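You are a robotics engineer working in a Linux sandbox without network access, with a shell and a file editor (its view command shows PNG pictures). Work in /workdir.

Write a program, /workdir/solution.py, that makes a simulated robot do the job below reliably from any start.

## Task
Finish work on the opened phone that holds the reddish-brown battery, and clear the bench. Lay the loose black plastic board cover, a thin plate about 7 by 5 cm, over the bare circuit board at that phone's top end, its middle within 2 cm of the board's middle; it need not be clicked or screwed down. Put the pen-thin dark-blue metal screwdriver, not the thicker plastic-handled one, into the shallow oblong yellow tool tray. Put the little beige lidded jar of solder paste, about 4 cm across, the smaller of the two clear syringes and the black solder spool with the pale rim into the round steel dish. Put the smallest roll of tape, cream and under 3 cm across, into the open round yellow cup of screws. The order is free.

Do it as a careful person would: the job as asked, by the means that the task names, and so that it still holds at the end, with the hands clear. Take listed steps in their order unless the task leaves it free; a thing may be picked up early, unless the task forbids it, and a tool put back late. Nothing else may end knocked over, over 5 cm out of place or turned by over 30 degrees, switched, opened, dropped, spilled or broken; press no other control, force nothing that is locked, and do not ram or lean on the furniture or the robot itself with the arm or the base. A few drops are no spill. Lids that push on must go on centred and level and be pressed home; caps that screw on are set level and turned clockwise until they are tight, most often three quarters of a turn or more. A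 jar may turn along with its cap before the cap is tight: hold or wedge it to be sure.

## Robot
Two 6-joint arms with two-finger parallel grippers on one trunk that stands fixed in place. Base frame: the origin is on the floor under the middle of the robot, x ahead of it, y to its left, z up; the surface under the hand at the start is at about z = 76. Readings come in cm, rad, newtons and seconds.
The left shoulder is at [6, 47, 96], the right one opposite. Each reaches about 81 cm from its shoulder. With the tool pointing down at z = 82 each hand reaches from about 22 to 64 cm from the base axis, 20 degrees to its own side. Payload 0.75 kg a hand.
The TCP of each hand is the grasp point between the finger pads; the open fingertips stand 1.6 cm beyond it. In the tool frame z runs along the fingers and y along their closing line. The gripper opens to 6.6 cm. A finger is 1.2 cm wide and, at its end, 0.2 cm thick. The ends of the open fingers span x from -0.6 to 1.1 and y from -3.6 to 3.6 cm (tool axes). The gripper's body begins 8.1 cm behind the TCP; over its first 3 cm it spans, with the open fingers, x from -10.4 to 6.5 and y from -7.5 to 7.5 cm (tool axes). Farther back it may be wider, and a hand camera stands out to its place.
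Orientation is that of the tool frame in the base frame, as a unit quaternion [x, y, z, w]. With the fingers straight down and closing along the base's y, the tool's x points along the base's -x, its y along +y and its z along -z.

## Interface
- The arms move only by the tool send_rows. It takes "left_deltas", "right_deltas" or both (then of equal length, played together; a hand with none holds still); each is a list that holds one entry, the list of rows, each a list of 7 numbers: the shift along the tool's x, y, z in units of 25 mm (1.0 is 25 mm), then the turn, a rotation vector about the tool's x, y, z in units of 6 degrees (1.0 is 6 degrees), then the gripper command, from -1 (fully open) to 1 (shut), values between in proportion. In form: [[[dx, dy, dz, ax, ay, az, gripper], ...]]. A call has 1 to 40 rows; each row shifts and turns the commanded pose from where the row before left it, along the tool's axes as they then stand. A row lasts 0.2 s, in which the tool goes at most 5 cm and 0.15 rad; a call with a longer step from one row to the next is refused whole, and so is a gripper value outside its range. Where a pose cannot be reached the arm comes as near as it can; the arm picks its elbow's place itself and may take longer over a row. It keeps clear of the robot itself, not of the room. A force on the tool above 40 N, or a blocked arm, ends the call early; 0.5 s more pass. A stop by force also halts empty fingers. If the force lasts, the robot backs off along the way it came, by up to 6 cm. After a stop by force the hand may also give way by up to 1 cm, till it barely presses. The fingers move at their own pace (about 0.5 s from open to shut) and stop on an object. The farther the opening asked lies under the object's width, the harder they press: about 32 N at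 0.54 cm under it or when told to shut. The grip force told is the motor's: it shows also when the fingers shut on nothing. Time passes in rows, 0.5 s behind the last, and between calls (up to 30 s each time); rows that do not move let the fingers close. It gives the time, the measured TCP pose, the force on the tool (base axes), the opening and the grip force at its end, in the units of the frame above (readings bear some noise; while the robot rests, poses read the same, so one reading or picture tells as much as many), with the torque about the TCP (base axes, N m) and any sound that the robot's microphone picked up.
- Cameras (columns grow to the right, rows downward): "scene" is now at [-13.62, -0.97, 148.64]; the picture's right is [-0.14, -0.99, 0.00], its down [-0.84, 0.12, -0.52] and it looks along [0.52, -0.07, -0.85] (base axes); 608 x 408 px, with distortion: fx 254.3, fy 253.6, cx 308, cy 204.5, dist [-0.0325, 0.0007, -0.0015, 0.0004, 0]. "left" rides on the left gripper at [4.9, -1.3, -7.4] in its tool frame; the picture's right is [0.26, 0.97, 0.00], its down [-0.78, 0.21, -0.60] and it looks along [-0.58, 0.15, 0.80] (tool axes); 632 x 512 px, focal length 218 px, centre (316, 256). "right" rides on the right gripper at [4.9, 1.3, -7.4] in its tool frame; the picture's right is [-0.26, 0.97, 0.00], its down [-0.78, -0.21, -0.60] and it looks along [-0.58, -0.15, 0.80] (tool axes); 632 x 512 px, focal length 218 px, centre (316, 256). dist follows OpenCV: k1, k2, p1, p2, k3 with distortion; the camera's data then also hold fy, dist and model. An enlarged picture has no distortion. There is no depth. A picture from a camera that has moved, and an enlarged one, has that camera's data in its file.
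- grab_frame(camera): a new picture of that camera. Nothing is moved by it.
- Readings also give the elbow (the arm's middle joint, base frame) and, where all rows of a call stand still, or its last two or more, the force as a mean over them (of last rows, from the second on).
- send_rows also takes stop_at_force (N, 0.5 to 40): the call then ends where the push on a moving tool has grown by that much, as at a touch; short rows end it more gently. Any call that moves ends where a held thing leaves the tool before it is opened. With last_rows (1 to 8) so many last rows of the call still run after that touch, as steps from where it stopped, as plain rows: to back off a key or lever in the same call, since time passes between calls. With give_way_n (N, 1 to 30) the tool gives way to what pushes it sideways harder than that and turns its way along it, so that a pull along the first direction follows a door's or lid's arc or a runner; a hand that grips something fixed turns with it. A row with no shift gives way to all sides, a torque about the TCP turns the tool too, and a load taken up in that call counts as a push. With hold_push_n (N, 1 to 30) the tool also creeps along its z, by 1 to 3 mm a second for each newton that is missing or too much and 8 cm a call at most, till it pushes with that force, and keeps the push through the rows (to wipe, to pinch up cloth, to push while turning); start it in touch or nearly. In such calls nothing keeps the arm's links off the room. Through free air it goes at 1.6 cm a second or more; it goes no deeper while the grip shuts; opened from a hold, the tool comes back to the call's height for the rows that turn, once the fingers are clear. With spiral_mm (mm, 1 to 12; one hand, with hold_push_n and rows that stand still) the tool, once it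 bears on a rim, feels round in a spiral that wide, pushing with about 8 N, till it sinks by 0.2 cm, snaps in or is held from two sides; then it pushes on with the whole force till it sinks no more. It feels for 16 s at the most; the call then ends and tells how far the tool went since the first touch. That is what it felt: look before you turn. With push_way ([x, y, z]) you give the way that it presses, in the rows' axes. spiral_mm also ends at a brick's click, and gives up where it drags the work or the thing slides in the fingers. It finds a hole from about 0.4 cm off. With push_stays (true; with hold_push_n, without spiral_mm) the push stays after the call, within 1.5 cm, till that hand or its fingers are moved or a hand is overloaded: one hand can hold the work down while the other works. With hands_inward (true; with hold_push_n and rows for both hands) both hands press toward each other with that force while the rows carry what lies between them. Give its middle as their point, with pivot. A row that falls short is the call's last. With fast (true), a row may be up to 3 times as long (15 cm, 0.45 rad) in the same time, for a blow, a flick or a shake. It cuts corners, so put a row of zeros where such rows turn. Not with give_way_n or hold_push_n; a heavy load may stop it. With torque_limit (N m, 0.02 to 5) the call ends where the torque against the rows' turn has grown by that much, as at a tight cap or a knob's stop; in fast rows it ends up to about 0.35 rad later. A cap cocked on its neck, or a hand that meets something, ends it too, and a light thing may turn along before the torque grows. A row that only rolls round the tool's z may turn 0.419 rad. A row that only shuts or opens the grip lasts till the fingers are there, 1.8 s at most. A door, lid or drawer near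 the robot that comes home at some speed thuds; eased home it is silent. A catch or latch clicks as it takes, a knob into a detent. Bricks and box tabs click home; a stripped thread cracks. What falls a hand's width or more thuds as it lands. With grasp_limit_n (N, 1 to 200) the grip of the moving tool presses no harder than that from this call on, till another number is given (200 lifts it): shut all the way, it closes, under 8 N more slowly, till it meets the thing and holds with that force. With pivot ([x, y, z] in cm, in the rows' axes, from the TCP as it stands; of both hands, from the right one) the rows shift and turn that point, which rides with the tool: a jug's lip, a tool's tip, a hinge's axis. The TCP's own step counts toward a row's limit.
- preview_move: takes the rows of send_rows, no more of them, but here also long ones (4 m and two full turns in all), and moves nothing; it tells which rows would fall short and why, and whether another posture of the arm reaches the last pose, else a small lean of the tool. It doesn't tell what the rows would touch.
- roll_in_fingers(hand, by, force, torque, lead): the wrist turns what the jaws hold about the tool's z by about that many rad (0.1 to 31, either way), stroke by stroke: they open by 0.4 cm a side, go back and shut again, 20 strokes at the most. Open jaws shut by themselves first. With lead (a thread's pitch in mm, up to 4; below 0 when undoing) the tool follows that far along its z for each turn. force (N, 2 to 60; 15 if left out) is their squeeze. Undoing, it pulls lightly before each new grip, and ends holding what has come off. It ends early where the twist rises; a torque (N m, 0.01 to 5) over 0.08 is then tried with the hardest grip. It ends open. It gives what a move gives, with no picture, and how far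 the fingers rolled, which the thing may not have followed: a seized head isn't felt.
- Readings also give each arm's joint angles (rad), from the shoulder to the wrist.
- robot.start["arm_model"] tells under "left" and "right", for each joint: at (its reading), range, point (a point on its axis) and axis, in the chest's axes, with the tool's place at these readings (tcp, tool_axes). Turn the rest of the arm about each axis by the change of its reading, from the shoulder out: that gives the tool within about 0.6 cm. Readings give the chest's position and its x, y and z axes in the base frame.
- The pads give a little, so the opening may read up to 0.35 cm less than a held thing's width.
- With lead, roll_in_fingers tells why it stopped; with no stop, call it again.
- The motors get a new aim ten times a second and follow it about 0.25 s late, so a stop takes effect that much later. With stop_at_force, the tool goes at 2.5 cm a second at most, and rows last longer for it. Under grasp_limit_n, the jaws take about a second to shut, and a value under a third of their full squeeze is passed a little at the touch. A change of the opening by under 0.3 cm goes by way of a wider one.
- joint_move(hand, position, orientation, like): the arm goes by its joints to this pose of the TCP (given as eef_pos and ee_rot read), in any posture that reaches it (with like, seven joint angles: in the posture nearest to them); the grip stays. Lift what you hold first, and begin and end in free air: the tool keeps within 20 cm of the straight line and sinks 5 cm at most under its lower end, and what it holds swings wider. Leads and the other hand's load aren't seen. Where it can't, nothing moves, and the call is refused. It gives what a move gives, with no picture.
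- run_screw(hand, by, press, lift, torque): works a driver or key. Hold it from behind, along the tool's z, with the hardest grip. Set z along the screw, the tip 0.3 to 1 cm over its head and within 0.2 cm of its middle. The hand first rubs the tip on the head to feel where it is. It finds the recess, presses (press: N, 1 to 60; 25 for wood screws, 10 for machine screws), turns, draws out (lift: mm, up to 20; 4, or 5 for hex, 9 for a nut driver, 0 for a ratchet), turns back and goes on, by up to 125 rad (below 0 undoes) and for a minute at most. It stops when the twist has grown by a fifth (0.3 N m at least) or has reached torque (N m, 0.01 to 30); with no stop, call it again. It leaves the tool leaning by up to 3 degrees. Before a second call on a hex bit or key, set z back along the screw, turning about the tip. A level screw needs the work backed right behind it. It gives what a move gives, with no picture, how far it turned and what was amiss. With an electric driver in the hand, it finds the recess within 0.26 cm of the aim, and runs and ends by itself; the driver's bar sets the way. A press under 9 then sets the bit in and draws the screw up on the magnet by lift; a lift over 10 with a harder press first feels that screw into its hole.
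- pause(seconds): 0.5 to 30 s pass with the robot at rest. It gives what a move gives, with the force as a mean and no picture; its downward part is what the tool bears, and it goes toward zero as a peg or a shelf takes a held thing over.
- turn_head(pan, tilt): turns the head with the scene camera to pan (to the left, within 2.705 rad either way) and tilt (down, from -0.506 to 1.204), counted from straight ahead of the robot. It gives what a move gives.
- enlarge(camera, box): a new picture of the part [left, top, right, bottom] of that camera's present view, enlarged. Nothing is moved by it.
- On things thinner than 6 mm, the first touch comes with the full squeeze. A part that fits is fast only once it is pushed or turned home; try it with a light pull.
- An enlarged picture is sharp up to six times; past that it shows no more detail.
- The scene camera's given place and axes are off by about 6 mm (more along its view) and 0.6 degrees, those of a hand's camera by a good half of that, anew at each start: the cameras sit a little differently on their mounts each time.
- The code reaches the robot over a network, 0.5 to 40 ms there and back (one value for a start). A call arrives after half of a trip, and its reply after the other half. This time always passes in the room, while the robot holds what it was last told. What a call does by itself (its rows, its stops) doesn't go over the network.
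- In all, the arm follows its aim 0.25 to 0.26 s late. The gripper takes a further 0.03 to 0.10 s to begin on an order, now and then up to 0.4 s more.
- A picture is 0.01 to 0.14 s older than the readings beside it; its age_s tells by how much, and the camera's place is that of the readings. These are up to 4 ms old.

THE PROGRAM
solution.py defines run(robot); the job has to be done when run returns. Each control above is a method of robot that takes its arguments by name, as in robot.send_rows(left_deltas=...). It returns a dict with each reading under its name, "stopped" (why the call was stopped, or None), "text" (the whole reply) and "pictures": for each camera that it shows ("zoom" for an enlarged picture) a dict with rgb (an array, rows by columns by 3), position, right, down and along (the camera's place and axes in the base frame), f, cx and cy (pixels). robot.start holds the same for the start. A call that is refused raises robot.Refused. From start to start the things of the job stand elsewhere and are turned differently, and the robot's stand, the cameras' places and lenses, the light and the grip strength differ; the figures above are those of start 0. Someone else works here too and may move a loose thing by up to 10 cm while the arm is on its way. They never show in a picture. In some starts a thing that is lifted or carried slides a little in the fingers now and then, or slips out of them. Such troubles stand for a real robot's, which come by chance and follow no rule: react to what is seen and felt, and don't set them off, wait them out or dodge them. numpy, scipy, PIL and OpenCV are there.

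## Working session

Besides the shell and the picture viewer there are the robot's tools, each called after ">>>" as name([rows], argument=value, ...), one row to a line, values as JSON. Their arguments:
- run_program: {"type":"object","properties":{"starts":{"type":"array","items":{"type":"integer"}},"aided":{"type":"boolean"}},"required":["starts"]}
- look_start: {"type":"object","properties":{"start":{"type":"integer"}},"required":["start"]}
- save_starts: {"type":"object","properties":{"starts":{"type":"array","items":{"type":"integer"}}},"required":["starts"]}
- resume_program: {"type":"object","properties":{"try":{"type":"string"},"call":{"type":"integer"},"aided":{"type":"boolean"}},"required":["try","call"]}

Start 0 reads:
t: 0.0
left_eef_pos: [36.88, 19.37, 100.64]
left_ee_rot: [0.003, 1.0, 0.004, -0.004]
left_ft_force: [0.2, 0.7, -1.0]
left_wrist_torque: [-0.04, -0.02, -0.01]
left_finger_gap: 6.58
left_gripper_force: 0.1
left_joint angles: [0.73, 0.202, 0.0, 1.489, 0.0, 1.463, 0.724]
left_elbow: [14.96, 39.07, 124.01]
right_eef_pos: [26.95, -10.67, 109.06]
right_ee_rot: [-0.001, 1.0, -0.005, -0.003]
right_ft_force: [0.4, -0.1, -0.1]
right_wrist_torque: [-0.02, -0.04, -0.02]
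right_finger_gap: 6.59
right_gripper_force: 0.1
right_joint angles: [1.047, 0.229, 0.0, 1.168, 0.0, 1.756, 1.045]
right_elbow: [12.47, -36.14, 123.93]
chest position: [0.0, -0.01, 95.98]
chest axes: [[1.0, -0.0002, 0.0], [0.0002, 1.0, 0.0], [0.0, 0.0, 1.0]]
head pan, tilt: [-0.136, 1.019]
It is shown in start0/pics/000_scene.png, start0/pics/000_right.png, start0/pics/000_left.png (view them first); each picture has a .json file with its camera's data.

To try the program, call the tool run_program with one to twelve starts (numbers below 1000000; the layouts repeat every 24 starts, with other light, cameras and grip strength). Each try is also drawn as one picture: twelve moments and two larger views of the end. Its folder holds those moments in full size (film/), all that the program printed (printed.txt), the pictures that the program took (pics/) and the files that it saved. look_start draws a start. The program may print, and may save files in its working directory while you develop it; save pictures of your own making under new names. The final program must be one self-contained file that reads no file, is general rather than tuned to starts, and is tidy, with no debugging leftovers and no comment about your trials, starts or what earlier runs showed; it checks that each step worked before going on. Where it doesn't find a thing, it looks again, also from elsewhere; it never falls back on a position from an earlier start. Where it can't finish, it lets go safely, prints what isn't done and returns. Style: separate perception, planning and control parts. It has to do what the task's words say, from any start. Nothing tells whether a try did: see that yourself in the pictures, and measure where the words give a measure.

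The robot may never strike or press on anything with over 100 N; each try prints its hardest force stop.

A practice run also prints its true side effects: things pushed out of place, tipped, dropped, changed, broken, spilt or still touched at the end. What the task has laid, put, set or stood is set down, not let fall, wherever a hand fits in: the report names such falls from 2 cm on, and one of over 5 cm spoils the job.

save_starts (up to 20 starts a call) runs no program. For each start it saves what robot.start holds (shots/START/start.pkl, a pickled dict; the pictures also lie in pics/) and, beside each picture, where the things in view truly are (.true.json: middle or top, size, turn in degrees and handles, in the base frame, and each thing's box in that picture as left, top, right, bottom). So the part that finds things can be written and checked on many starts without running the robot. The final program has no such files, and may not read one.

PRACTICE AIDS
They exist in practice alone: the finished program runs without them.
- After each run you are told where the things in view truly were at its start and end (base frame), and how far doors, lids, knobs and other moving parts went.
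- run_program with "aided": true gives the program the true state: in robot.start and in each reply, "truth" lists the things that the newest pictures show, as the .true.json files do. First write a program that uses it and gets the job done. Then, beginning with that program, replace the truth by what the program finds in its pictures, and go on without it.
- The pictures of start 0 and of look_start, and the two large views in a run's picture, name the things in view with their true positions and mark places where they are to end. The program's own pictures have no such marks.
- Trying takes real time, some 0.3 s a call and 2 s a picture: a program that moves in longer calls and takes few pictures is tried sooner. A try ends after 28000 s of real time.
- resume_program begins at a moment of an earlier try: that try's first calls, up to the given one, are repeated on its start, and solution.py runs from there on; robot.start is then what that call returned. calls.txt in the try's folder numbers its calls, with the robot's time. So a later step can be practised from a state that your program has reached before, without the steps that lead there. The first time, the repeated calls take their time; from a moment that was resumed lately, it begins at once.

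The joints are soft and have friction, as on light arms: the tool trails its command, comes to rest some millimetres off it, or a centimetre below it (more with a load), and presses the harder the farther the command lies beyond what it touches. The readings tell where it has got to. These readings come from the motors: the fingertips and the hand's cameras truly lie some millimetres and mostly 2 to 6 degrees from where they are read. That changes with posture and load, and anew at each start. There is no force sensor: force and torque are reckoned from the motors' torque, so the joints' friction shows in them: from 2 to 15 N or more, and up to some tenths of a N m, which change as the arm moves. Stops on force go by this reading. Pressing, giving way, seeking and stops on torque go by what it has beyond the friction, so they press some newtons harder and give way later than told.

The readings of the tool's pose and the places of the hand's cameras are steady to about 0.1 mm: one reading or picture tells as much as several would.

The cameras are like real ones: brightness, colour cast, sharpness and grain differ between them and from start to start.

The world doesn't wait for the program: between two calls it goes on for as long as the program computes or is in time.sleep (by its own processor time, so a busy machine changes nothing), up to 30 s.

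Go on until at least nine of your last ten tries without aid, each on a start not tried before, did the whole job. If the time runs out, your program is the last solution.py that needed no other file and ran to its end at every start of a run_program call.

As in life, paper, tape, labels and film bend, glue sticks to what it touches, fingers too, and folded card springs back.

```bash
cd /workdir; ls -laR . | head -50; cat start0/pics/*.json; nproc; free -g; python3 -c "import sys; print(sys.version)"; pip list 2>/dev/null
```

```text
.:
total 16
drwxr-xr-x  4 agent agent 4096 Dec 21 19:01 .
drwxr-xr-x 22 root  root  4096 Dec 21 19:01 ..
drwxr-xr-x  2 agent agent 4096 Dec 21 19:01 pics
drwxr-xr-x  3 agent agent 4096 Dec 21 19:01 start0

./pics:
total 8
drwxr-xr-x 2 agent agent 4096 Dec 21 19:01 .
drwxr-xr-x 4 agent agent 4096 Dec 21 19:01 ..

./start0:
total 12
drwxr-xr-x 3 agent agent 4096 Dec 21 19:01 .
drwxr-xr-x 4 agent agent 4096 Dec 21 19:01 ..
drwxr-xr-x 2 agent agent 4096 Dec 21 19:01 pics

./start0/pics:
total 1264
drwxr-xr-x 2 agent agent   4096 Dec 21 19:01 .
drwxr-xr-x 3 agent agent   4096 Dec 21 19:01 ..
-rw-r--r-- 1 agent agent    194 Jan  1  1970 000_left.json
-rw-r--r-- 1 agent agent 481304 Jan  1  1970 000_left.png
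-rw-r--r-- 1 agent agent    197 Jan  1  1970 000_right.json
-rw-r--r-- 1 agent agent 431649 Jan  1  1970 000_right.png
-rw-r--r-- 1 agent agent    275 Jan  1  1970 000_scene.json
-rw-r--r-- 1 agent agent 355415 Jan  1  1970 000_scene.png
{"position": [32.04, 18.15, 108.0], "right": [-0.2503, 0.9681, 0.0082], "down": [0.7813, 0.197, 0.5923], "along": [0.5718, 0.1546, -0.8057], "f": 217.7, "cx": 316.0, "cy": 256.0, "age_s": 0.047}{"position": [22.12, -9.31, 116.53], "right": [0.2554, 0.9667, -0.0107], "down": [0.7788, -0.1991, 0.5948], "along": [0.5729, -0.1603, -0.8038], "f": 217.7, "cx": 316.0, "cy": 256.0, "age_s": 0.05}{"position": [-13.62, -0.97, 148.64], "right": [-0.1361, -0.9907, 0.0], "down": [-0.844, 0.116, -0.5236], "along": [0.5188, -0.0713, -0.8519], "f": 254.3, "cx": 308.0, "cy": 204.5, "fy": 253.6, "dist": [-0.0325, 0.0007, -0.0015, 0.0004, 0], "model": "radial", "age_s": 0.044}2
               total        used        free      shared  buff/cache   available
Mem:               3           0           3           0           0           3
Swap:              0           0           0
3.13.15 (main, Aug  5 2026, 12:25:43) [GCC 15.3.0]
```

View /workdir/start0/pics/000_scene.png

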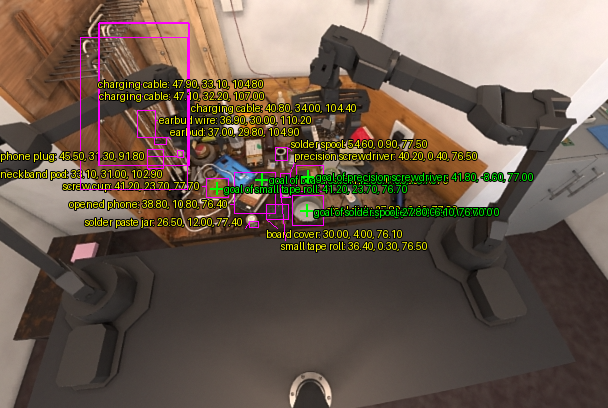

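View /workdir/start0/pics/000_right.png

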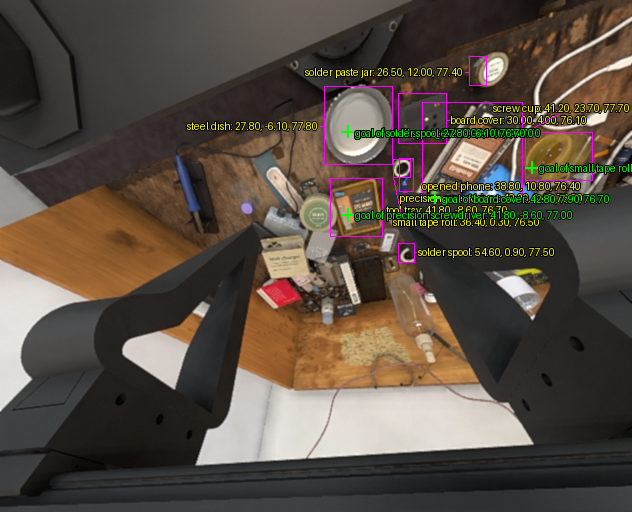

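View /workdir/start0/pics/000_left.png

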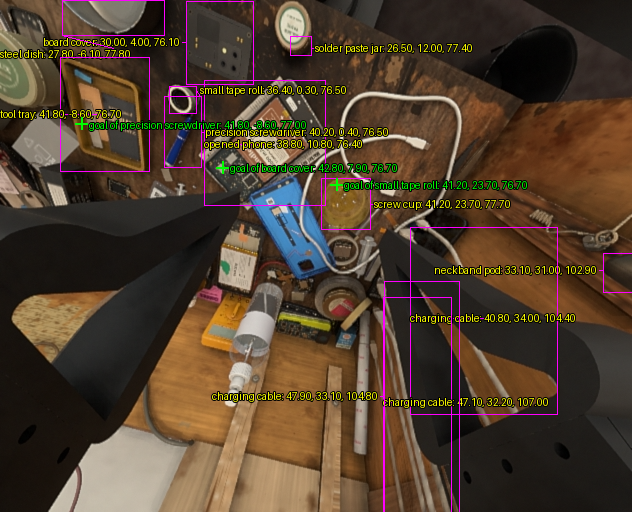

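>>> save_starts(starts=[0,1,2,3,4,5,6,7,8,9,10,11,12,13,14,15,16,17,18,19])

```text
shots/0: start.pkl, pics/000_scene.true.json, pics/000_right.true.json, pics/000_left.true.json
shots/1: start.pkl, pics/000_scene.true.json, pics/000_right.true.json, pics/000_left.true.json
shots/2: start.pkl, pics/000_scene.true.json, pics/000_right.true.json, pics/000_left.true.json
shots/3: start.pkl, pics/000_scene.true.json, pics/000_right.true.json, pics/000_left.true.json
shots/4: start.pkl, pics/000_scene.true.json, pics/000_right.true.json, pics/000_left.true.json
shots/5: start.pkl, pics/000_scene.true.json, pics/000_right.true.json, pics/000_left.true.json
shots/6: start.pkl, pics/000_scene.true.json, pics/000_right.true.json, pics/000_left.true.json
shots/7: start.pkl, pics/000_scene.true.json, pics/000_right.true.json, pics/000_left.true.json
shots/8: start.pkl, pics/000_scene.true.json, pics/000_right.true.json, pics/000_left.true.json
shots/9: start.pkl, pics/000_scene.true.json, pics/000_right.true.json, pics/000_left.true.json
shots/10: start.pkl, pics/000_scene.true.json, pics/000_right.true.json, pics/000_left.true.json
shots/11: start.pkl, pics/000_scene.true.json, pics/000_right.true.json, pics/000_left.true.json
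shots/12: start.pkl, pics/000_scene.true.json, pics/000_right.true.json, pics/000_left.true.json
shots/13: start.pkl, pics/000_scene.true.json, pics/000_right.true.json, pics/000_left.true.json
shots/14: start.pkl, pics/000_scene.true.json, pics/000_right.true.json, pics/000_left.true.json
shots/15: start.pkl, pics/000_scene.true.json, pics/000_right.true.json, pics/000_left.true.json
shots/16: start.pkl, pics/000_scene.true.json, pics/000_right.true.json, pics/000_left.true.json
shots/17: start.pkl, pics/000_scene.true.json, pics/000_right.true.json, pics/000_left.true.json
shots/18: start.pkl, pics/000_scene.true.json, pics/000_right.true.json, pics/000_left.true.json
shots/19: start.pkl, pics/000_scene.true.json, pics/000_right.true.json, pics/000_left.true.json
```

```bash
cd /workdir; python3 -c "
import numpy, scipy, PIL, cv2
print(numpy.__version__, scipy.__version__, PIL.__version__, cv2.__version__)
import pkgutil
print([m.name for m in pkgutil.iter_modules() if not m.name.startswith('_')][-80:])
"; which gcc g++ cc; lscpu | head -30; df -h /workdir
```

```text
2.3.5 1.16.1 12.3.0 4.12.0
['socket', 'socketserver', 'sqlite3', 'sre_compile', 'sre_constants', 'sre_parse', 'ssl', 'stat', 'statistics', 'string', 'stringprep', 'struct', 'subprocess', 'symtable', 'sysconfig', 'tabnanny', 'tarfile', 'tempfile', 'test', 'textwrap', 'this', 'threading', 'timeit', 'tkinter', 'token', 'tokenize', 'tomllib', 'trace', 'traceback', 'tracemalloc', 'tty', 'turtle', 'turtledemo', 'types', 'typing', 'unittest', 'urllib', 'uuid', 'venv', 'warnings', 'wave', 'weakref', 'webbrowser', 'wsgiref', 'xml', 'xmlrpc', 'zipapp', 'zipfile', 'zipimport', 'zoneinfo', 'array', 'binascii', 'cmath', 'fcntl', 'grp', 'math', 'mmap', 'pyexpat', 'readline', 'resource', 'select', 'syslog', 'termios',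 'unicodedata', 'xxlimited', 'xxlimited_35', 'xxsubtype', 'zlib', 'OpenGL', 'PIL', 'absl', 'etils', 'fsspec', 'glfw', 'importlib_resources', 'mujoco', 'numpy', 'scipy', 'typing_extensions', 'zipp']
Filesystem      Size  Used Avail Use% Mounted on
/dev/vda        252G  1.4G   80G   2% /which: no gcc in (/usr/local/sbin:/usr/local/bin:/usr/sbin:/usr/bin:/sbin:/bin)
which: no g++ in (/usr/local/sbin:/usr/local/bin:/usr/sbin:/usr/bin:/sbin:/bin)
which: no cc in (/usr/local/sbin:/usr/local/bin:/usr/sbin:/usr/bin:/sbin:/bin)
bash: lscpu: command not found
```

>>> save_starts(starts=[20,21,22,23,24,25,26,27,28,29,30,31,32,33,34,35,36,37,38,39])

```text
shots/20: start.pkl, pics/000_scene.true.json, pics/000_right.true.json, pics/000_left.true.json
shots/21: start.pkl, pics/000_scene.true.json, pics/000_right.true.json, pics/000_left.true.json
shots/22: start.pkl, pics/000_scene.true.json, pics/000_right.true.json, pics/000_left.true.json
shots/23: start.pkl, pics/000_scene.true.json, pics/000_right.true.json, pics/000_left.true.json
shots/24: start.pkl, pics/000_scene.true.json, pics/000_right.true.json, pics/000_left.true.json
shots/25: start.pkl, pics/000_scene.true.json, pics/000_right.true.json, pics/000_left.true.json
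shots/26: start.pkl, pics/000_scene.true.json, pics/000_right.true.json, pics/000_left.true.json
shots/27: start.pkl, pics/000_scene.true.json, pics/000_right.true.json, pics/000_left.true.json
shots/28: start.pkl, pics/000_scene.true.json, pics/000_right.true.json, pics/000_left.true.json
shots/29: start.pkl, pics/000_scene.true.json, pics/000_right.true.json, pics/000_left.true.json
shots/30: start.pkl, pics/000_scene.true.json, pics/000_right.true.json, pics/000_left.true.json
shots/31: start.pkl, pics/000_scene.true.json, pics/000_right.true.json, pics/000_left.true.json
shots/32: start.pkl, pics/000_scene.true.json, pics/000_right.true.json, pics/000_left.true.json
shots/33: start.pkl, pics/000_scene.true.json, pics/000_right.true.json, pics/000_left.true.json
shots/34: start.pkl, pics/000_scene.true.json, pics/000_right.true.json, pics/000_left.true.json
shots/35: start.pkl, pics/000_scene.true.json, pics/000_right.true.json, pics/000_left.true.json
shots/36: start.pkl, pics/000_scene.true.json, pics/000_right.true.json, pics/000_left.true.json
shots/37: start.pkl, pics/000_scene.true.json, pics/000_right.true.json, pics/000_left.true.json
shots/38: start.pkl, pics/000_scene.true.json, pics/000_right.true.json, pics/000_left.true.json
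shots/39: start.pkl, pics/000_scene.true.json, pics/000_right.true.json, pics/000_left.true.json
```

```bash
cd /workdir; ls -la shots/0 shots/0/pics; cat shots/0/pics/000_scene.true.json; echo; python3 -c "
import pickle, numpy as np
d=pickle.load(open('shots/0/start.pkl','rb'))
for k,v in d.items():
    if k=='pictures':
        for c,p in v.items(): print(c,{a:(b.shape if hasattr(b,'shape') else b) for a,b in p.items()})
    else: print(k,repr(v)[:3000])
"
```

```text
shots/0:
total 2640
drwxr-xr-x  3 agent agent    4096 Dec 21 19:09 .
drwxr-xr-x 42 agent agent    4096 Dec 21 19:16 ..
drwxr-xr-x  2 agent agent    4096 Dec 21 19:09 pics
-rw-r--r--  1 agent agent 2690560 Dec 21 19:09 start.pkl

shots/0/pics:
total 1276
drwxr-xr-x 2 agent agent   4096 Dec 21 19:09 .
drwxr-xr-x 3 agent agent   4096 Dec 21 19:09 ..
-rw-r--r-- 1 agent agent    194 Jan  1  1970 000_left.json
-rw-r--r-- 1 agent agent 479820 Jan  1  1970 000_left.png
-rw-r--r-- 1 agent agent   2658 Jan  1  1970 000_left.true.json
-rw-r--r-- 1 agent agent    197 Jan  1  1970 000_right.json
-rw-r--r-- 1 agent agent 435659 Jan  1  1970 000_right.png
-rw-r--r-- 1 agent agent   2581 Jan  1  1970 000_right.true.json
-rw-r--r-- 1 agent agent    275 Jan  1  1970 000_scene.json
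-rw-r--r-- 1 agent agent 348687 Jan  1  1970 000_scene.png
-rw-r--r-- 1 agent agent   2782 Jan  1  1970 000_scene.true.json
{"time_s": 0.0, "things": [{"name": "board cover", "centre": [30.0, 4.0, 76.1], "size": [7.0, 5.0, 0.2], "yaw": -90.0, "tilt": 0, "foot_top_z": [76.0, 76.2], "box": [266, 204, 288, 219]}, {"name": "opened phone", "centre": [38.8, 10.8, 76.4], "size": [7.5, 16.3, 0.7], "yaw": -125.0, "tilt": 0, "foot_top_z": [76.0, 76.8], "box": [234, 172, 275, 213]}, {"name": "solder paste jar", "centre": [26.5, 12.0, 77.4], "size": [3.1, 3.1, 2.9], "yaw": -90.0, "tilt": 0, "foot_top_z": [76.0, 78.9], "box": [249, 221, 258, 227]}, {"name": "steel dish", "centre": [27.8, -6.1, 77.8], "size": [10.0, 10.0, 3.5], "yaw": -167.0, "tilt": 0, "foot_top_z": [76.0, 79.5], "box": [292, 195, 323, 225]}, {"name": "precision screwdriver", "centre": [40.2, 0.4, 76.5], "size": [1.0, 10.5, 1.0], "yaw": 68.0, "tilt": 1, "foot_top_z": [75.9, 77.0], "box": [280, 173, 290, 197]}, {"name": "tool tray", "centre": [41.8, -8.6, 76.7], "size": [8.0, 10.0, 1.4], "yaw": -90.0, "tilt": 0, "foot_top_z": [76.0, 77.4], "box": [296, 165, 323, 191]}, {"name": "solder spool", "centre": [54.6, 0.9, 77.5], "size": [5.1, 5.0, 2.9], "yaw": -90.0, "tilt": 0, "foot_top_z": [76.0, 78.9], "box": [275, 147, 287, 160]}, {"name": "small tape roll", "centre": [36.4, 0.3, 76.5], "size": [2.7, 2.7, 1.1], "yaw": -89.0, "tilt": 0, "foot_top_z": [76.0, 77.1], "box": [281, 189, 289, 197]}, {"name": "screw cup", "centre": [41.2, 23.7, 77.7], "size": [6.7, 6.7, 3.4], "yaw": -90.0, "tilt": 0, "foot_top_z": [76.0, 79.4], "box": [206, 178, 228, 197]}, {"name": "earbud", "centre": [37.0, 29.8, 104.9], "size": [2.6, 1.7, 2.0], "yaw": -92.0, "tilt": 15, "foot_top_z": [103.5, 106.3], "box": [154, 137, 166, 144]}, {"name": "neckband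 pod", "centre": [33.1, 31.0, 102.9], "size": [1.2, 5.6, 0.9], "yaw": 138.0, "tilt": 88, "foot_top_z": [100.1, 105.8], "box": [147, 149, 163, 168]}, {"name": "earbud wire", "centre": [36.9, 30.0, 110.2], "corners": [[36.9, 30.3, 106.1], [36.9, 30.3, 106.1], [36.8, 30.0, 114.4], [37.0, 30.0, 109.0]], "top_z": 114.4, "box": [137, 110, 155, 137]}, {"name": "charging cable", "centre": [40.8, 34.0, 104.4], "corners": [[42.7, 34.0, 123.8], [42.7, 34.0, 123.8], [38.7, 34.0, 87.2], [38.7, 34.0, 87.2]], "top_z": 126.7, "box": [80, 37, 187, 189]}, {"name": "phone plug", "centre": [45.5, 31.3, 91.8], "size": [1.0, 3.3, 0.6], "yaw": 116.0, "tilt": 93, "foot_top_z": [90.2, 93.5], "box": [177, 150, 183, 157]}, {"name": "charging cable", "centre": [47.1, 32.2, 107.0], "corners": [[48.8, 32.2, 91.9], [48.8, 32.2, 91.9], [45.3, 32.2, 123.7], [45.3, 32.2, 123.7]], "top_z": 126.7, "box": [99, 22, 188, 165]}, {"name": "charging cable", "centre": [47.9, 33.1, 104.8], "corners": [[48.9, 33.2, 123.3], [48.9, 33.2, 123.3], [46.8, 33.0, 85.0], [46.8, 33.0, 85.0]], "top_z": 126.4, "box": [98, 23, 189, 165]}]}
stopped None
text 't: 0.0\nleft_eef_pos: [36.88, 19.37, 100.64]\nleft_ee_rot: [0.003, 1.0, 0.004, -0.004]\nleft_ft_force: [0.2, 0.7, -1.0]\nleft_wrist_torque: [-0.04, -0.02, -0.01]\nleft_finger_gap: 6.58\nleft_gripper_force: 0.1\nleft_joint angles: [0.73, 0.202, 0.0, 1.489, 0.0, 1.463, 0.724]\nleft_elbow: [14.96, 39.07, 124.01]\nright_eef_pos: [26.95, -10.67, 109.06]\nright_ee_rot: [-0.001, 1.0, -0.005, -0.003]\nright_ft_force: [0.4, -0.1, -0.1]\nright_wrist_torque: [-0.02, -0.04, -0.02]\nright_finger_gap: 6.59\nright_gripper_force: 0.1\nright_joint angles: [1.047, 0.229, 0.0, 1.168, 0.0, 1.756, 1.045]\nright_elbow: [12.47, -36.14, 123.93]\nchest position: [0.0, -0.01, 95.98]\nchest axes: [[1.0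, -0.0002, 0.0], [0.0002, 1.0, 0.0], [0.0, 0.0, 1.0]]\nhead pan, tilt: [-0.136, 1.019]'
t 0.0
left_eef_pos [36.88, 19.37, 100.64]
left_ee_rot [0.003, 1.0, 0.004, -0.004]
left_ft_force [0.2, 0.7, -1.0]
left_wrist_torque [-0.04, -0.02, -0.01]
left_finger_gap 6.58
left_gripper_force 0.1
left_joint angles [0.73, 0.202, 0.0, 1.489, 0.0, 1.463, 0.724]
left_elbow [14.96, 39.07, 124.01]
right_eef_pos [26.95, -10.67, 109.06]
right_ee_rot [-0.001, 1.0, -0.005, -0.003]
right_ft_force [0.4, -0.1, -0.1]
right_wrist_torque [-0.02, -0.04, -0.02]
right_finger_gap 6.59
right_gripper_force 0.1
right_joint angles [1.047, 0.229, 0.0, 1.168, 0.0, 1.756, 1.045]
right_elbow [12.47, -36.14, 123.93]
chest position [0.0, -0.01, 95.98]
chest axes [[1.0, -0.0002, 0.0], [0.0002, 1.0, 0.0], [0.0, 0.0, 1.0]]
head pan, tilt [-0.136, 1.019]
scene {'position': (3,), 'right': (3,), 'down': (3,), 'along': (3,), 'f': 254.3, 'cx': 308.0, 'cy': 204.5, 'fy': 253.6, 'dist': (5,), 'model': 'radial', 'age_s': 0.044, 'rgb': (408, 608, 3)}
right {'position': (3,), 'right': (3,), 'down': (3,), 'along': (3,), 'f': 217.7, 'cx': 316.0, 'cy': 256.0, 'age_s': 0.05, 'rgb': (512, 632, 3)}
left {'position': (3,), 'right': (3,), 'down': (3,), 'along': (3,), 'f': 217.7, 'cx': 316.0, 'cy': 256.0, 'age_s': 0.047, 'rgb': (512, 632, 3)}
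arm_model {'left': {'at': [0.72955, 0.20193, 0.0, 1.48894, 0.0007, 1.46189, 0.72379], 'range': [[-3.05433, 3.05433], [-1.81514, 1.22173], [0.0, 0.0], [0.03491, 3.10669], [-3.05433, 3.05433], [-1.8326, 2.19911], [-3.05433, 3.05433]], 'point': [[6.0, 47.0, -4.81], [6.0, 47.0, 0.0], [6.0, 47.0, 0.0], [14.83, 39.1, 28.2], [29.64, 25.87, 25.8], [37.04, 19.25, 24.6], [36.95, 19.32, 14.13]], 'axis': [[0.0, 0.0, -1.0], [0.6665, 0.7455, 0.0], [0.0, 0.0, 0.0], [0.6665, 0.7455, 0.0], [-0.7402, 0.6617, 0.1198], [0.6664, 0.7456, -0.0007], [0.0088, -0.0069, 0.9999]], 'slides': [False, False, False, False, False, False, False], 'tcp': [36.87, 19.39, 4.63], 'tool_axes': [[-1.0, 0.0048, 0.008], [0.0049, 1.0, 0.0068], [-0.008, 0.0069, -0.9999]]}, 'right': {'at': [1.04772, 0.22916, 0.0, 1.16815, 0.0007, 1.7558, 1.04563], 'range': [[-3.05433, 3.05433], [-1.81514, 1.22173], [0.0, 0.0], [0.03491, 3.10669], [-3.05433, 3.05433], [-1.8326, 2.19911], [-3.05433, 3.05433]], 'point': [[6.0, -47.0, -4.8], [6.0, -47.0, 0.0], [6.0, -47.0, 0.0], [12.3, -36.07, 27.86], [22.14, -19.0, 31.31], [27.06, -10.47, 33.04], [27.0, -10.57, 22.56]], 'axis': [[0.0, 0.0, 1.0], [-0.8663, 0.4995, 0.0], [0.0, 0.0, 0.0], [-0.8663, 0.4995, 0.0], [0.492, 0.8533, 0.1725], [-0.8664, 0.4994, 0.0006], [-0.0064, -0.0097, -0.9999]], 'slides': [False, False, False, False, False, False, False], 'tcp': [26.94, -10.67, 13.06], 'tool_axes': [[-1.0, -0.0014, 0.0056], [-0.0014, 1.0, -0.0097], [-0.0056, -0.0097, -0.9999]]}}
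```

```bash
cd /workdir; cat > truth.py <<'E'
import json,glob,pickle
def truth(s):
    T={}
    for c in ['scene','left','right']:
        for t in json.load(open(f'/workdir/shots/{s}/pics/000_{c}.true.json'))['things']:
            T.setdefault(t['name'],t)
    return T
E
python3 -c "
from truth import *
import collections
al=collections.defaultdict(list)
for s in range(24):
    T=truth(s)
    for n,t in T.items(): al[n].append((s,t))
for n,l in al.items():
    if n in ('earbud','neckband pod','earbud wire','charging cable','phone plug'): 
        print(n,len(l),l[0][1]['centre'],l[5][1]['centre']); continue
    print(n,len(l),l[0][1].get('size'), l[0][1].get('foot_top_z'))
    print('   ',' | '.join(f\"{s}:{t['centre'][0]:.0f},{t['centre'][1]:.0f},{t.get('yaw',0):.0f}\" for s,t in l))
    print('   sizes',set(tuple(t.get('size',())) for s,t in l), set(t['centre'][2] for s,t in l))
for s in range(0,40,1):
    d=pickle.load(open(f'shots/{s}/start.pkl','rb'))
    print(s,d['left_eef_pos'],d['right_eef_pos'],d['chest position'],d['head pan, tilt'],d['pictures']['scene']['f'],d['pictures']['left']['f'],d['pictures']['right']['f'])
"
```

```text
board cover 24 [7.0, 5.0, 0.2] [76.0, 76.2]
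    0:30,4,-90 | 1:30,4,-90 | 2:30,4,-90 | 3:30,-6,-90 | 4:30,4,-90 | 5:30,4,-90 | 6:30,4,-90 | 7:30,-1,-90 | 8:30,-1,-90 | 9:30,4,-90 | 10:30,4,-90 | 11:30,4,-90 | 12:30,4,-90 | 13:30,4,-90 | 14:30,4,-90 | 15:30,4,-90 | 16:30,4,-90 | 17:30,4,-90 | 18:30,4,-90 | 19:30,4,-90 | 20:30,4,-90 | 21:30,4,-90 | 22:30,4,-90 | 23:30,-1,-90
   sizes {(7.0, 5.0, 0.2)} {76.1}
opened phone 24 [7.5, 16.3, 0.7] [76.0, 76.8]
    0:39,11,-125 | 1:39,11,-125 | 2:39,11,-125 | 3:39,1,-125 | 4:39,11,-125 | 5:39,11,-125 | 6:39,11,-125 | 7:39,6,-125 | 8:39,6,-125 | 9:39,11,-125 | 10:39,11,-125 | 11:39,11,-125 | 12:39,11,-125 | 13:39,11,-125 | 14:39,11,-125 | 15:39,11,-125 | 16:39,11,-125 | 17:39,11,-125 | 18:39,11,-125 | 19:39,11,-125 | 20:39,11,-125 | 21:39,11,-125 | 22:39,11,-125 | 23:39,6,-125
   sizes {(7.5, 16.3, 0.7)} {76.4}
solder paste jar 24 [3.1, 3.1, 2.9] [76.0, 78.9]
    0:26,12,-90 | 1:26,12,-90 | 2:26,12,-90 | 3:26,2,-90 | 4:26,12,-90 | 5:26,12,-90 | 6:26,12,-90 | 7:26,7,-90 | 8:26,7,-90 | 9:26,12,-90 | 10:26,12,-90 | 11:26,12,-90 | 12:26,12,-90 | 13:26,12,-90 | 14:26,12,-90 | 15:26,12,-90 | 16:26,12,-90 | 17:26,12,-90 | 18:26,12,-90 | 19:26,12,-90 | 20:26,12,-90 | 21:26,12,-90 | 22:26,12,-90 | 23:26,7,-90
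   sizes {(3.1, 3.1, 2.9)} {77.4}
steel dish 24 [10.0, 10.0, 3.5] [76.0, 79.5]
    0:28,-6,-167 | 1:28,-9,-173 | 2:28,-6,94 | 3:27,-15,0 | 4:28,-8,89 | 5:28,-6,-177 | 6:28,-6,-5 | 7:27,-13,-90 | 8:28,-11,97 | 9:28,-5,84 | 10:28,-8,83 | 11:29,-7,179 | 12:28,-7,0 | 13:27,-8,174 | 14:28,-7,-97 | 15:28,-6,170 | 16:28,-5,-178 | 17:28,-8,-83 | 18:28,-8,-84 | 19:27,-6,-180 | 20:27,-7,-96 | 21:27,-6,-7 | 22:28,-6,95 | 23:28,-14,8
   sizes {(10.0, 10.0, 3.5)} {77.8}
precision screwdriver 24 [1.0, 10.5, 1.0] [75.9, 77.0]
    0:40,0,68 | 1:40,0,68 | 2:40,0,68 | 3:40,-10,68 | 4:40,0,68 | 5:40,0,68 | 6:40,0,68 | 7:40,-5,68 | 8:40,-5,68 | 9:40,0,68 | 10:40,0,68 | 11:40,0,68 | 12:40,0,68 | 13:40,0,68 | 14:40,0,68 | 15:40,0,68 | 16:40,0,68 | 17:40,0,68 | 18:40,0,68 | 19:40,0,68 | 20:40,0,68 | 21:40,0,68 | 22:40,0,68 | 23:40,-5,68
   sizes {(1.0, 10.5, 1.0)} {76.5}
tool tray 24 [8.0, 10.0, 1.4] [76.0, 77.4]
    0:42,-9,-90 | 1:42,-9,-90 | 2:42,-9,-90 | 3:42,-19,-90 | 4:42,-9,-90 | 5:42,-9,-90 | 6:42,-9,-90 | 7:42,-14,-90 | 8:42,-14,-90 | 9:42,-9,-90 | 10:42,-9,-90 | 11:42,-9,-90 | 12:42,-9,-90 | 13:42,-9,-90 | 14:42,-9,-90 | 15:42,-9,-90 | 16:42,-9,-90 | 17:42,-9,-90 | 18:42,-9,-90 | 19:42,-9,-90 | 20:42,-9,-90 | 21:42,-9,-90 | 22:42,-9,-90 | 23:42,-14,-90
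   sizes {(8.0, 10.0, 1.4)} {76.7}
solder spool 24 [5.1, 5.0, 2.9] [76.0, 78.9]
    0:55,1,-90 | 1:55,1,-90 | 2:55,1,-90 | 3:55,-9,-90 | 4:55,1,-90 | 5:55,1,-90 | 6:55,1,-90 | 7:55,-4,-90 | 8:55,-4,-90 | 9:55,1,-90 | 10:55,1,-90 | 11:55,1,-90 | 12:55,1,-90 | 13:55,1,-90 | 14:55,1,-90 | 15:55,1,-90 | 16:55,1,-90 | 17:55,1,-90 | 18:55,1,-90 | 19:55,1,-90 | 20:55,1,-90 | 21:55,1,-90 | 22:55,1,-90 | 23:55,-4,-90
   sizes {(5.1, 5.0, 2.9)} {77.5}
small tape roll 24 [2.7, 2.7, 1.1] [76.0, 77.1]
    0:36,0,-89 | 1:36,0,-89 | 2:36,0,-89 | 3:36,-10,-89 | 4:36,0,-89 | 5:36,0,-89 | 6:36,0,-89 | 7:36,-5,-89 | 8:36,-5,-89 | 9:36,0,-89 | 10:36,0,-89 | 11:36,0,-89 | 12:36,0,-89 | 13:36,0,-89 | 14:36,0,-89 | 15:36,0,-89 | 16:36,0,-89 | 17:36,0,-89 | 18:36,0,-89 | 19:36,0,-89 | 20:36,0,-89 | 21:36,0,-89 | 22:36,0,-89 | 23:36,-5,-89
   sizes {(2.7, 2.7, 1.1)} {76.5}
screw cup 24 [6.7, 6.7, 3.4] [76.0, 79.4]
    0:41,24,-90 | 1:41,24,-90 | 2:41,24,-90 | 3:41,14,-90 | 4:41,24,-90 | 5:41,24,-90 | 6:41,24,-90 | 7:41,19,-90 | 8:41,19,-90 | 9:41,24,-90 | 10:41,24,-90 | 11:41,24,-90 | 12:41,24,-90 | 13:41,24,-90 | 14:41,24,-90 | 15:41,24,-90 | 16:41,24,-90 | 17:41,24,-90 | 18:41,24,-90 | 19:41,24,-90 | 20:41,24,-90 | 21:41,24,-90 | 22:41,24,-90 | 23:41,19,-90
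   sizes {(6.7, 6.7, 3.4)} {77.7}
earbud 22 [37.0, 29.8, 104.9] [37.0, 29.8, 104.9]
neckband pod 24 [33.1, 31.0, 102.9] [33.1, 31.0, 102.9]
earbud wire 12 [36.9, 30.0, 110.2] [36.9, 30.0, 110.2]
charging cable 22 [40.8, 34.0, 104.4] [40.8, 34.0, 104.4]Traceback (most recent call last):
  File "<string>", line 10, in <module>
    print(n,len(l),l[0][1]['centre'],l[5][1]['centre']); continue
                                     ~^^^
IndexError: list index out of range
```

View /workdir/shots/0/pics/000_left.png

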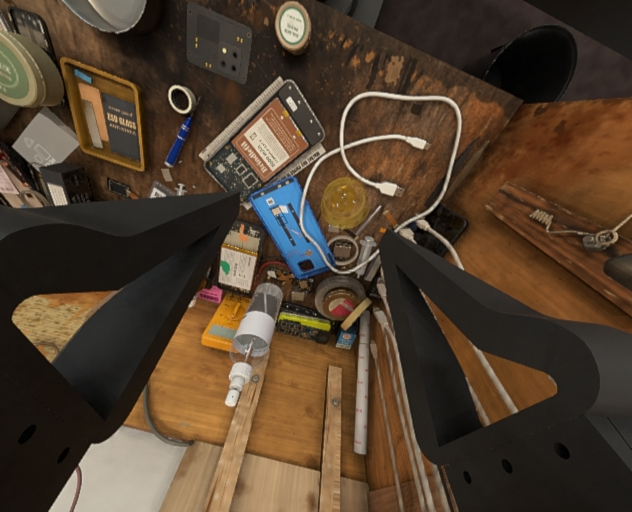

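```bash
cd /workdir; python3 -c "
from truth import *
import collections
al=collections.defaultdict(list)
for s in range(40):
    T=truth(s)
    for n,t in T.items(): al[n].append((s,t))
for n,l in al.items():
    print(n,len(l))
    if n in ('earbud','neckband pod','earbud wire','charging cable','phone plug','board cover','opened phone','solder paste jar','steel dish','precision screwdriver','tool tray','solder spool','small tape roll','screw cup'): continue
    print(l[0][1])
    print('   ',' | '.join(f\"{s}:{t['centre'][0]:.0f},{t['centre'][1]:.0f},{t.get('yaw',0):.0f}\" for s,t in l))
for s in range(0,40,1):
    d=pickle.load(open(f'shots/{s}/start.pkl','rb'))
    T=truth(s)
    print(s,d['left_eef_pos'],d['right_eef_pos'],d['chest position'],d['head pan, tilt'],d['pictures']['scene']['f'],d['pictures']['left']['f'],T['board cover']['centre'],T['steel dish']['centre'])
"
```

```text
board cover 40
opened phone 40
solder paste jar 39
steel dish 40
precision screwdriver 40
tool tray 40
solder spool 40
small tape roll 40
screw cup 40
earbud 37
neckband pod 40
earbud wire 22
charging cable 31
phone plug 8
small syringe 28
{'name': 'small syringe', 'centre': [50.8, 0.3, 77.5], 'size': [1.7, 5.6, 0.9], 'yaw': -88.0, 'tilt': 19, 'foot_top_z': [76.2, 78.9], 'box': [377, 188, 384, 205]}
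    1:51,0,-88 | 2:51,0,-88 | 3:51,-10,-88 | 4:51,0,-88 | 6:51,0,-88 | 8:51,-5,-88 | 11:51,0,-88 | 14:51,0,-88 | 15:51,0,-88 | 16:51,0,-88 | 17:51,0,-88 | 18:51,0,-88 | 19:51,0,-88 | 21:51,0,-88 | 22:51,0,-88 | 23:51,-5,-88 | 24:51,0,-88 | 26:51,0,-88 | 27:51,-10,-88 | 28:51,0,-88 | 29:51,0,-88 | 30:51,0,-88 | 31:51,-5,-88 | 33:51,0,-88 | 34:51,0,-88 | 35:51,0,-88 | 38:51,0,-88 | 39:51,0,-88
neckband earphones 32
{'name': 'neckband earphones', 'centre': [34.2, 30.7, 118.6], 'corners': [[36.8, 30.0, 120.0], [33.1, 31.0, 121.8], [33.1, 31.0, 121.8], [36.8, 30.0, 120.0]], 'top_z': 126.8, 'box': [237, 29, 256, 137]}
    1:34,31,0 | 2:34,31,0 | 3:34,21,0 | 4:34,31,0 | 5:34,31,0 | 6:34,31,0 | 9:34,31,0 | 10:34,31,0 | 12:34,31,0 | 13:34,31,0 | 14:35,30,0 | 15:34,31,0 | 16:34,31,0 | 17:34,31,0 | 18:34,31,0 | 19:34,31,0 | 20:34,31,0 | 21:34,31,0 | 23:34,26,0 | 24:34,31,0 | 26:34,31,0 | 27:34,21,0 | 28:34,31,0 | 30:34,31,0 | 31:34,26,0 | 32:34,26,0 | 33:34,31,0 | 34:34,31,0 | 35:34,31,0 | 37:34,31,0 | 38:34,31,0 | 39:34,31,0
lid 24
{'name': 'lid', 'centre': [39.2, -15.7, 80.5], 'size': [6.9, 6.9, 0.9], 'yaw': 75.0, 'tilt': 0, 'foot_top_z': [80.1, 81.0], 'box': [421, 224, 448, 248]}
    1:39,-16,75 | 6:39,-16,75 | 7:39,-21,75 | 8:26,7,-90 | 10:39,-16,75 | 11:39,-16,75 | 12:39,-16,75 | 14:39,-16,75 | 15:39,-16,75 | 18:39,-16,75 | 19:39,-16,75 | 22:26,12,-90 | 25:39,-16,75 | 26:39,-16,75 | 27:26,2,-90 | 28:39,-16,75 | 29:39,-16,75 | 30:39,-16,75 | 32:39,-21,75 | 33:39,-16,75 | 35:39,-16,75 | 36:39,-16,75 | 37:39,-16,75 | 39:39,-16,75
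flux tub 7
{'name': 'flux tub', 'centre': [39.2, -15.7, 79.4], 'size': [6.5, 6.4, 2.9], 'yaw': 75.0, 'tilt': 0, 'foot_top_z': [78.0, 80.9], 'box': [349, 159, 371, 170]}
    6:39,-16,75 | 7:39,-21,75 | 10:39,-16,75 | 11:39,-16,75 | 25:39,-16,75 | 29:39,-16,75 | 32:39,-21,75
station power switch 2
{'name': 'station power switch', 'centre': [41.1, -24.5, 79.0], 'moves': 'turns', 'axis': [-0.66, -0.75, 0.0], 'pivot': [41.2, -24.5, 79.0], 'now': 12.0, 'shut_open': [12.0, -12.0]}
    7:41,-24,0 | 25:41,-20,0
5000 mAh phone battery 1
{'name': '5000 mAh phone battery', 'centre': [37.5, 6.7, 76.7], 'size': [6.4, 8.1, 0.4], 'yaw': -125.0, 'tilt': 0, 'foot_top_z': [76.4, 76.9], 'box': [291, 235, 319, 260]}
    8:38,7,-125
open charger box 6
{'name': 'open charger box', 'centre': [45.0, -24.0, 83.1], 'size': [8.0, 8.8, 1.6], 'yaw': -98.0, 'tilt': 0, 'foot_top_z': [82.3, 83.9], 'box': [400, 213, 428, 242]}
    11:45,-24,-98 | 25:45,-24,-98 | 29:45,-24,-98 | 32:45,-29,-98 | 33:45,-24,-98 | 36:45,-24,-98
keypad phone 2
{'name': 'keypad phone', 'centre': [42.4, -26.3, 81.6], 'size': [4.8, 11.2, 1.3], 'yaw': -60.0, 'tilt': 0, 'foot_top_z': [81.0, 82.3], 'box': [413, 235, 438, 255]}
    11:42,-26,-60 | 25:42,-26,-60
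0 [36.88, 19.37, 100.64] [26.95, -10.67, 109.06] [0.0, -0.01, 95.98] [-0.136, 1.019] 254.3 217.7 [30.0, 4.0, 76.1] [27.8, -6.1, 77.8]
1 [30.2, 18.19, 109.68] [32.37, -14.42, 100.94] [-0.0, -0.02, 96.0] [0.337, 0.911] 306.0 217.7 [30.0, 4.0, 76.1] [28.0, -8.9, 77.8]
2 [30.97, 17.1, 103.74] [28.25, -6.43, 106.63] [0.0, -0.01, 96.0] [-0.101, 0.899] 292.2 217.7 [30.0, 4.0, 76.1] [27.8, -5.7, 77.8]
3 [27.71, 8.92, 100.75] [39.21, -30.75, 108.58] [0.0, 0.01, 96.0] [0.166, 0.935] 318.6 217.7 [30.0, -6.0, 76.1] [27.2, -15.4, 77.8]
4 [31.93, 14.8, 105.6] [27.32, -9.79, 105.63] [0.0, -0.01, 95.98] [-0.047, 1.049] 316.8 217.7 [30.0, 4.0, 76.1] [27.9, -8.0, 77.8]
5 [31.69, 15.81, 107.26] [33.44, -11.6, 103.58] [0.02, -0.0, 96.0] [-0.173, 1.019] 265.8 217.7 [30.0, 4.0, 76.1] [28.1, -6.3, 77.8]
6 [30.08, 18.75, 106.44] [33.78, -10.61, 98.14] [0.02, 0.02, 96.0] [-0.009, 1.066] 303.4 217.7 [30.0, 4.0, 76.1] [28.3, -5.7, 77.8]
7 [33.5, 11.28, 98.43] [38.32, -16.73, 98.11] [-0.0, -0.0, 96.0] [-0.304, 0.885] 277.1 217.7 [30.0, -1.0, 76.1] [27.2, -12.6, 77.8]
8 [33.74, 10.34, 98.46] [26.76, -11.16, 107.43] [0.0, -0.01, 96.0] [0.082, 0.799] 254.2 217.7 [30.0, -1.0, 76.1] [28.3, -11.0, 77.8]
9 [31.44, 16.3, 108.03] [32.74, -13.45, 106.0] [-0.01, -0.0, 96.0] [0.367, 1.1] 274.0 217.7 [30.0, 4.0, 76.1] [27.6, -5.2, 77.8]
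10 [32.31, 14.13, 101.86] [34.39, -8.37, 100.4] [0.01, -0.01, 96.01] [0.225, 0.822] 259.1 217.7 [30.0, 4.0, 76.1] [27.9, -8.0, 77.8]
11 [30.48, 18.03, 103.74] [38.17, -17.01, 98.12] [-0.03, -0.01, 96.0] [0.141, 0.812] 268.2 217.7 [30.0, 4.0, 76.1] [28.8, -7.4, 77.8]
12 [30.49, 17.99, 108.47] [32.29, -14.37, 101.17] [0.01, -0.0, 96.01] [0.271, 1.079] 285.4 217.7 [30.0, 4.0, 76.1] [27.9, -6.7, 77.8]
13 [29.87, 19.05, 110.01] [34.31, -8.85, 104.48] [-0.01, -0.01, 95.99] [0.375, 1.154] 278.3 217.7 [30.0, 4.0, 76.1] [27.3, -8.4, 77.8]
14 [30.92, 17.35, 110.51] [33.34, -11.88, 98.17] [-0.0, -0.02, 95.99] [-0.169, 1.084] 302.8 217.7 [30.0, 4.0, 76.1] [27.6, -7.1, 77.8]
15 [30.67, 17.57, 102.9] [32.57, -13.92, 100.23] [0.0, 0.01, 96.01] [0.298, 0.948] 326.6 217.7 [30.0, 4.0, 76.1] [27.8, -5.5, 77.8]
16 [30.06, 18.72, 104.39] [27.76, -8.3, 106.55] [-0.0, 0.01, 96.0] [-0.047, 0.831] 276.6 217.7 [30.0, 4.0, 76.1] [27.9, -5.2, 77.8]
17 [30.0, 18.53, 106.94] [27.24, -9.87, 106.71] [0.03, -0.01, 96.01] [0.068, 0.904] 309.6 217.7 [30.0, 4.0, 76.1] [27.7, -7.8, 77.8]
18 [30.48, 17.74, 105.01] [39.07, -14.78, 98.11] [-0.0, 0.0, 95.99] [0.154, 0.82] 329.1 217.7 [30.0, 4.0, 76.1] [27.8, -8.5, 77.8]
19 [29.62, 19.27, 100.6] [33.75, -10.59, 100.15] [0.01, 0.01, 95.99] [0.422, 0.866] 306.0 217.7 [30.0, 4.0, 76.1] [27.4, -5.6, 77.8]
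20 [31.41, 16.25, 106.44] [33.5, -11.44, 103.05] [0.01, -0.0, 96.0] [-0.044, 1.023] 296.6 217.7 [30.0, 4.0, 76.1] [27.4, -6.9, 77.8]
21 [30.33, 18.25, 106.49] [28.11, -7.01, 104.93] [0.0, -0.01, 96.0] [0.326, 0.874] 268.8 217.7 [30.0, 4.0, 76.1] [27.4, -6.4, 77.8]
22 [32.68, 13.61, 100.84] [28.13, -7.08, 104.71] [0.0, -0.0, 96.01] [-0.244, 0.773] 270.2 217.7 [30.0, 4.0, 76.1] [27.9, -5.8, 77.8]
23 [33.05, 12.18, 104.6] [30.82, -17.45, 107.09] [-0.02, 0.01, 96.01] [0.3, 1.136] 310.4 217.7 [30.0, -1.0, 76.1] [27.8, -13.5, 77.8]
24 [30.5, 17.84, 109.61] [27.18, -10.05, 105.92] [0.01, 0.0, 95.99] [-0.267, 0.768] 257.2 217.7 [30.0, 4.0, 76.1] [27.8, -6.1, 77.8]
25 [31.02, 16.63, 102.78] [38.15, -17.11, 98.17] [-0.02, -0.0, 95.99] [0.356, 0.934] 256.4 217.7 [30.0, 4.0, 76.1] [28.0, -8.9, 77.8]
26 [26.32, 11.81, 107.79] [34.53, -7.8, 102.26] [-0.0, 0.0, 96.0] [-0.108, 0.82] 284.5 217.7 [30.0, 4.0, 76.1] [27.8, -5.7, 77.8]
27 [28.44, 4.74, 102.02] [36.6, -27.53, 104.42] [0.01, -0.0, 95.99] [0.29, 1.093] 286.7 217.7 [30.0, -6.0, 76.1] [27.2, -15.4, 77.8]
28 [31.1, 16.72, 105.43] [34.24, -8.88, 98.08] [0.0, 0.01, 96.01] [-0.093, 1.014] 316.5 217.7 [30.0, 4.0, 76.1] [27.9, -8.0, 77.8]
29 [30.57, 17.48, 103.91] [38.48, -16.35, 98.14] [-0.01, 0.0, 96.0] [0.171, 1.056] 312.3 217.7 [30.0, 4.0, 76.1] [28.1, -6.3, 77.8]
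30 [30.08, 18.45, 107.63] [33.2, -12.33, 100.25] [0.0, 0.01, 96.01] [0.386, 1.054] 322.7 217.7 [30.0, 4.0, 76.1] [28.3, -5.7, 77.8]
31 [31.64, 15.48, 101.14] [32.49, -14.15, 100.57] [0.01, 0.02, 96.0] [0.033, 0.923] 334.2 217.7 [30.0, -1.0, 76.1] [27.2, -12.6, 77.8]
32 [25.98, 12.64, 108.17] [36.48, -20.51, 100.81] [0.0, 0.01, 96.0] [-0.239, 1.026] 271.8 217.7 [30.0, -1.0, 76.1] [28.3, -11.0, 77.8]
33 [31.14, 16.51, 109.69] [38.59, -16.01, 98.14] [-0.01, -0.0, 96.0] [0.091, 1.054] 260.6 217.7 [30.0, 4.0, 76.1] [27.6, -5.2, 77.8]
34 [31.8, 15.25, 105.51] [27.59, -8.8, 105.64] [0.01, 0.0, 96.0] [0.351, 1.005] 325.9 217.7 [30.0, 4.0, 76.1] [27.9, -8.0, 77.8]
35 [30.31, 18.02, 109.0] [34.32, -8.45, 98.01] [-0.0, -0.0, 96.0] [-0.098, 0.785] 252.2 217.7 [30.0, 4.0, 76.1] [28.8, -7.4, 77.8]
36 [37.43, 18.46, 100.26] [38.64, -15.8, 98.07] [0.02, -0.01, 96.01] [0.052, 1.033] 317.8 217.7 [30.0, 4.0, 76.1] [27.9, -6.7, 77.8]
37 [30.8, 17.11, 104.46] [32.41, -14.35, 100.97] [0.01, 0.0, 95.99] [0.154, 1.051] 252.0 217.7 [30.0, 4.0, 76.1] [27.3, -8.4, 77.8]
38 [29.44, 19.65, 100.84] [27.76, -8.33, 105.54] [-0.01, 0.01, 96.0] [0.283, 0.977] 250.6 217.7 [30.0, 4.0, 76.1] [27.6, -7.1, 77.8]
39 [31.39, 16.58, 108.79] [34.5, -7.67, 98.06] [0.01, 0.0, 95.99] [0.098, 0.908] 281.5 217.7 [30.0, 4.0, 76.1] [27.8, -5.5, 77.8]
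```

>>> look_start(start=3)

```text
t: 0.0
left_eef_pos: [27.71, 8.92, 100.75]
left_ee_rot: [0.0, 1.0, 0.002, 0.001]
left_ft_force: [0.3, -0.1, 0.3]
left_wrist_torque: [-0.02, 0.02, -0.01]
left_finger_gap: 6.61
left_gripper_force: 0.0
left_joint angles: [1.054, 0.279, 0.0, 1.374, -0.002, 1.491, 1.052]
left_elbow: [12.89, 34.67, 123.22]
right_eef_pos: [39.21, -30.75, 108.58]
right_ee_rot: [0.0, 1.0, -0.003, -0.005]
right_ft_force: [0.6, -0.5, 0.4]
right_wrist_torque: [0.0, -0.04, 0.01]
right_finger_gap: 6.6
right_gripper_force: 0.0
right_joint angles: [0.456, 0.047, 0.0, 1.428, 0.0, 1.679, 0.454]
right_elbow: [12.39, -43.67, 125.61]
chest position: [0.0, 0.01, 96.0]
chest axes: [[1.0, -0.0002, 0.0], [0.0002, 1.0, 0.0], [0.0, 0.0, 1.0]]
head pan, tilt: [0.166, 0.935]
pictures: runs/003_start3/pics/000_scene.png, runs/003_start3/pics/000_right.png, runs/003_start3/pics/000_left.png
```

```bash
cd /workdir; cat > solution.py <<'E'
import numpy as np, pickle, os, time
from scipy.spatial.transform import Rotation as Rot

def rows_between(p0,R0,p1,R1,grip,step=3.0,astep=0.12):
    rv=Rot.from_matrix(R0.T@R1).as_rotvec()
    n=int(max(1,np.ceil(np.linalg.norm(p1-p0)/step),np.ceil(np.linalg.norm(rv)/astep)))
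    rows=[];R=R0
    for i in range(n):
        d=R.T@((p1-p0)/n)
        rows.append([*(d/2.5),*(np.degrees(rv/n)/6),grip])
        R=R@Rot.from_rotvec(rv/n).as_matrix()
    return [[float(v) for v in r] for r in rows]
DOWN=np.diag([-1.,1,-1])
def run(robot):
    print(os.getcwd(), os.listdir('.'))
    r=robot.start
    print(r.keys())
    def pose(r,h): return np.array(r[h+'_eef_pos']),Rot.from_quat(r[h+'_ee_rot']).as_matrix()
    def go(h,p,R=DOWN,g=-1):
        nonlocal r
        p0,R0=pose(r,h)
        r=robot.send_rows(**{h+'_deltas':[rows_between(p0,R0,np.array(p,float),R,g)]})
        print('GO',h,p,'->',r[h+'_eef_pos'],r[h+'_ee_rot'],r[h+'_ft_force'],r['t'],r['stopped'],list(r.get('pictures',{})))
    go('left',[22,22,108]); print(r['text']); print(r.keys())
    go('right',[25,-35,108])
    for i in range(2):
        r=robot.send_rows(right_deltas=[[[0,0,0,0,0,0,-1]]*2]); print(r['right_eef_pos'],r['t'])
    r=robot.turn_head(pan=0.0,tilt=0.93); print(r['text'],list(r.get('pictures',{})))
    g=robot.grab_frame(camera='scene'); print(g['text'],g.keys())
    for box in ([208,130,408,264],[258,130,358,197],[258,180,358,247],[208,180,308,247],[208,130,308,197],[308,140,408,207]):
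        t=time.time()
        z=robot.enlarge(camera='scene',box=box); p=z['pictures']['zoom']
        print(z['text'],{k:(v.shape if k=='rgb' else v) for k,v in p.items()},time.time()-t, z.get('t'))
E
```

```text
(no output)
```

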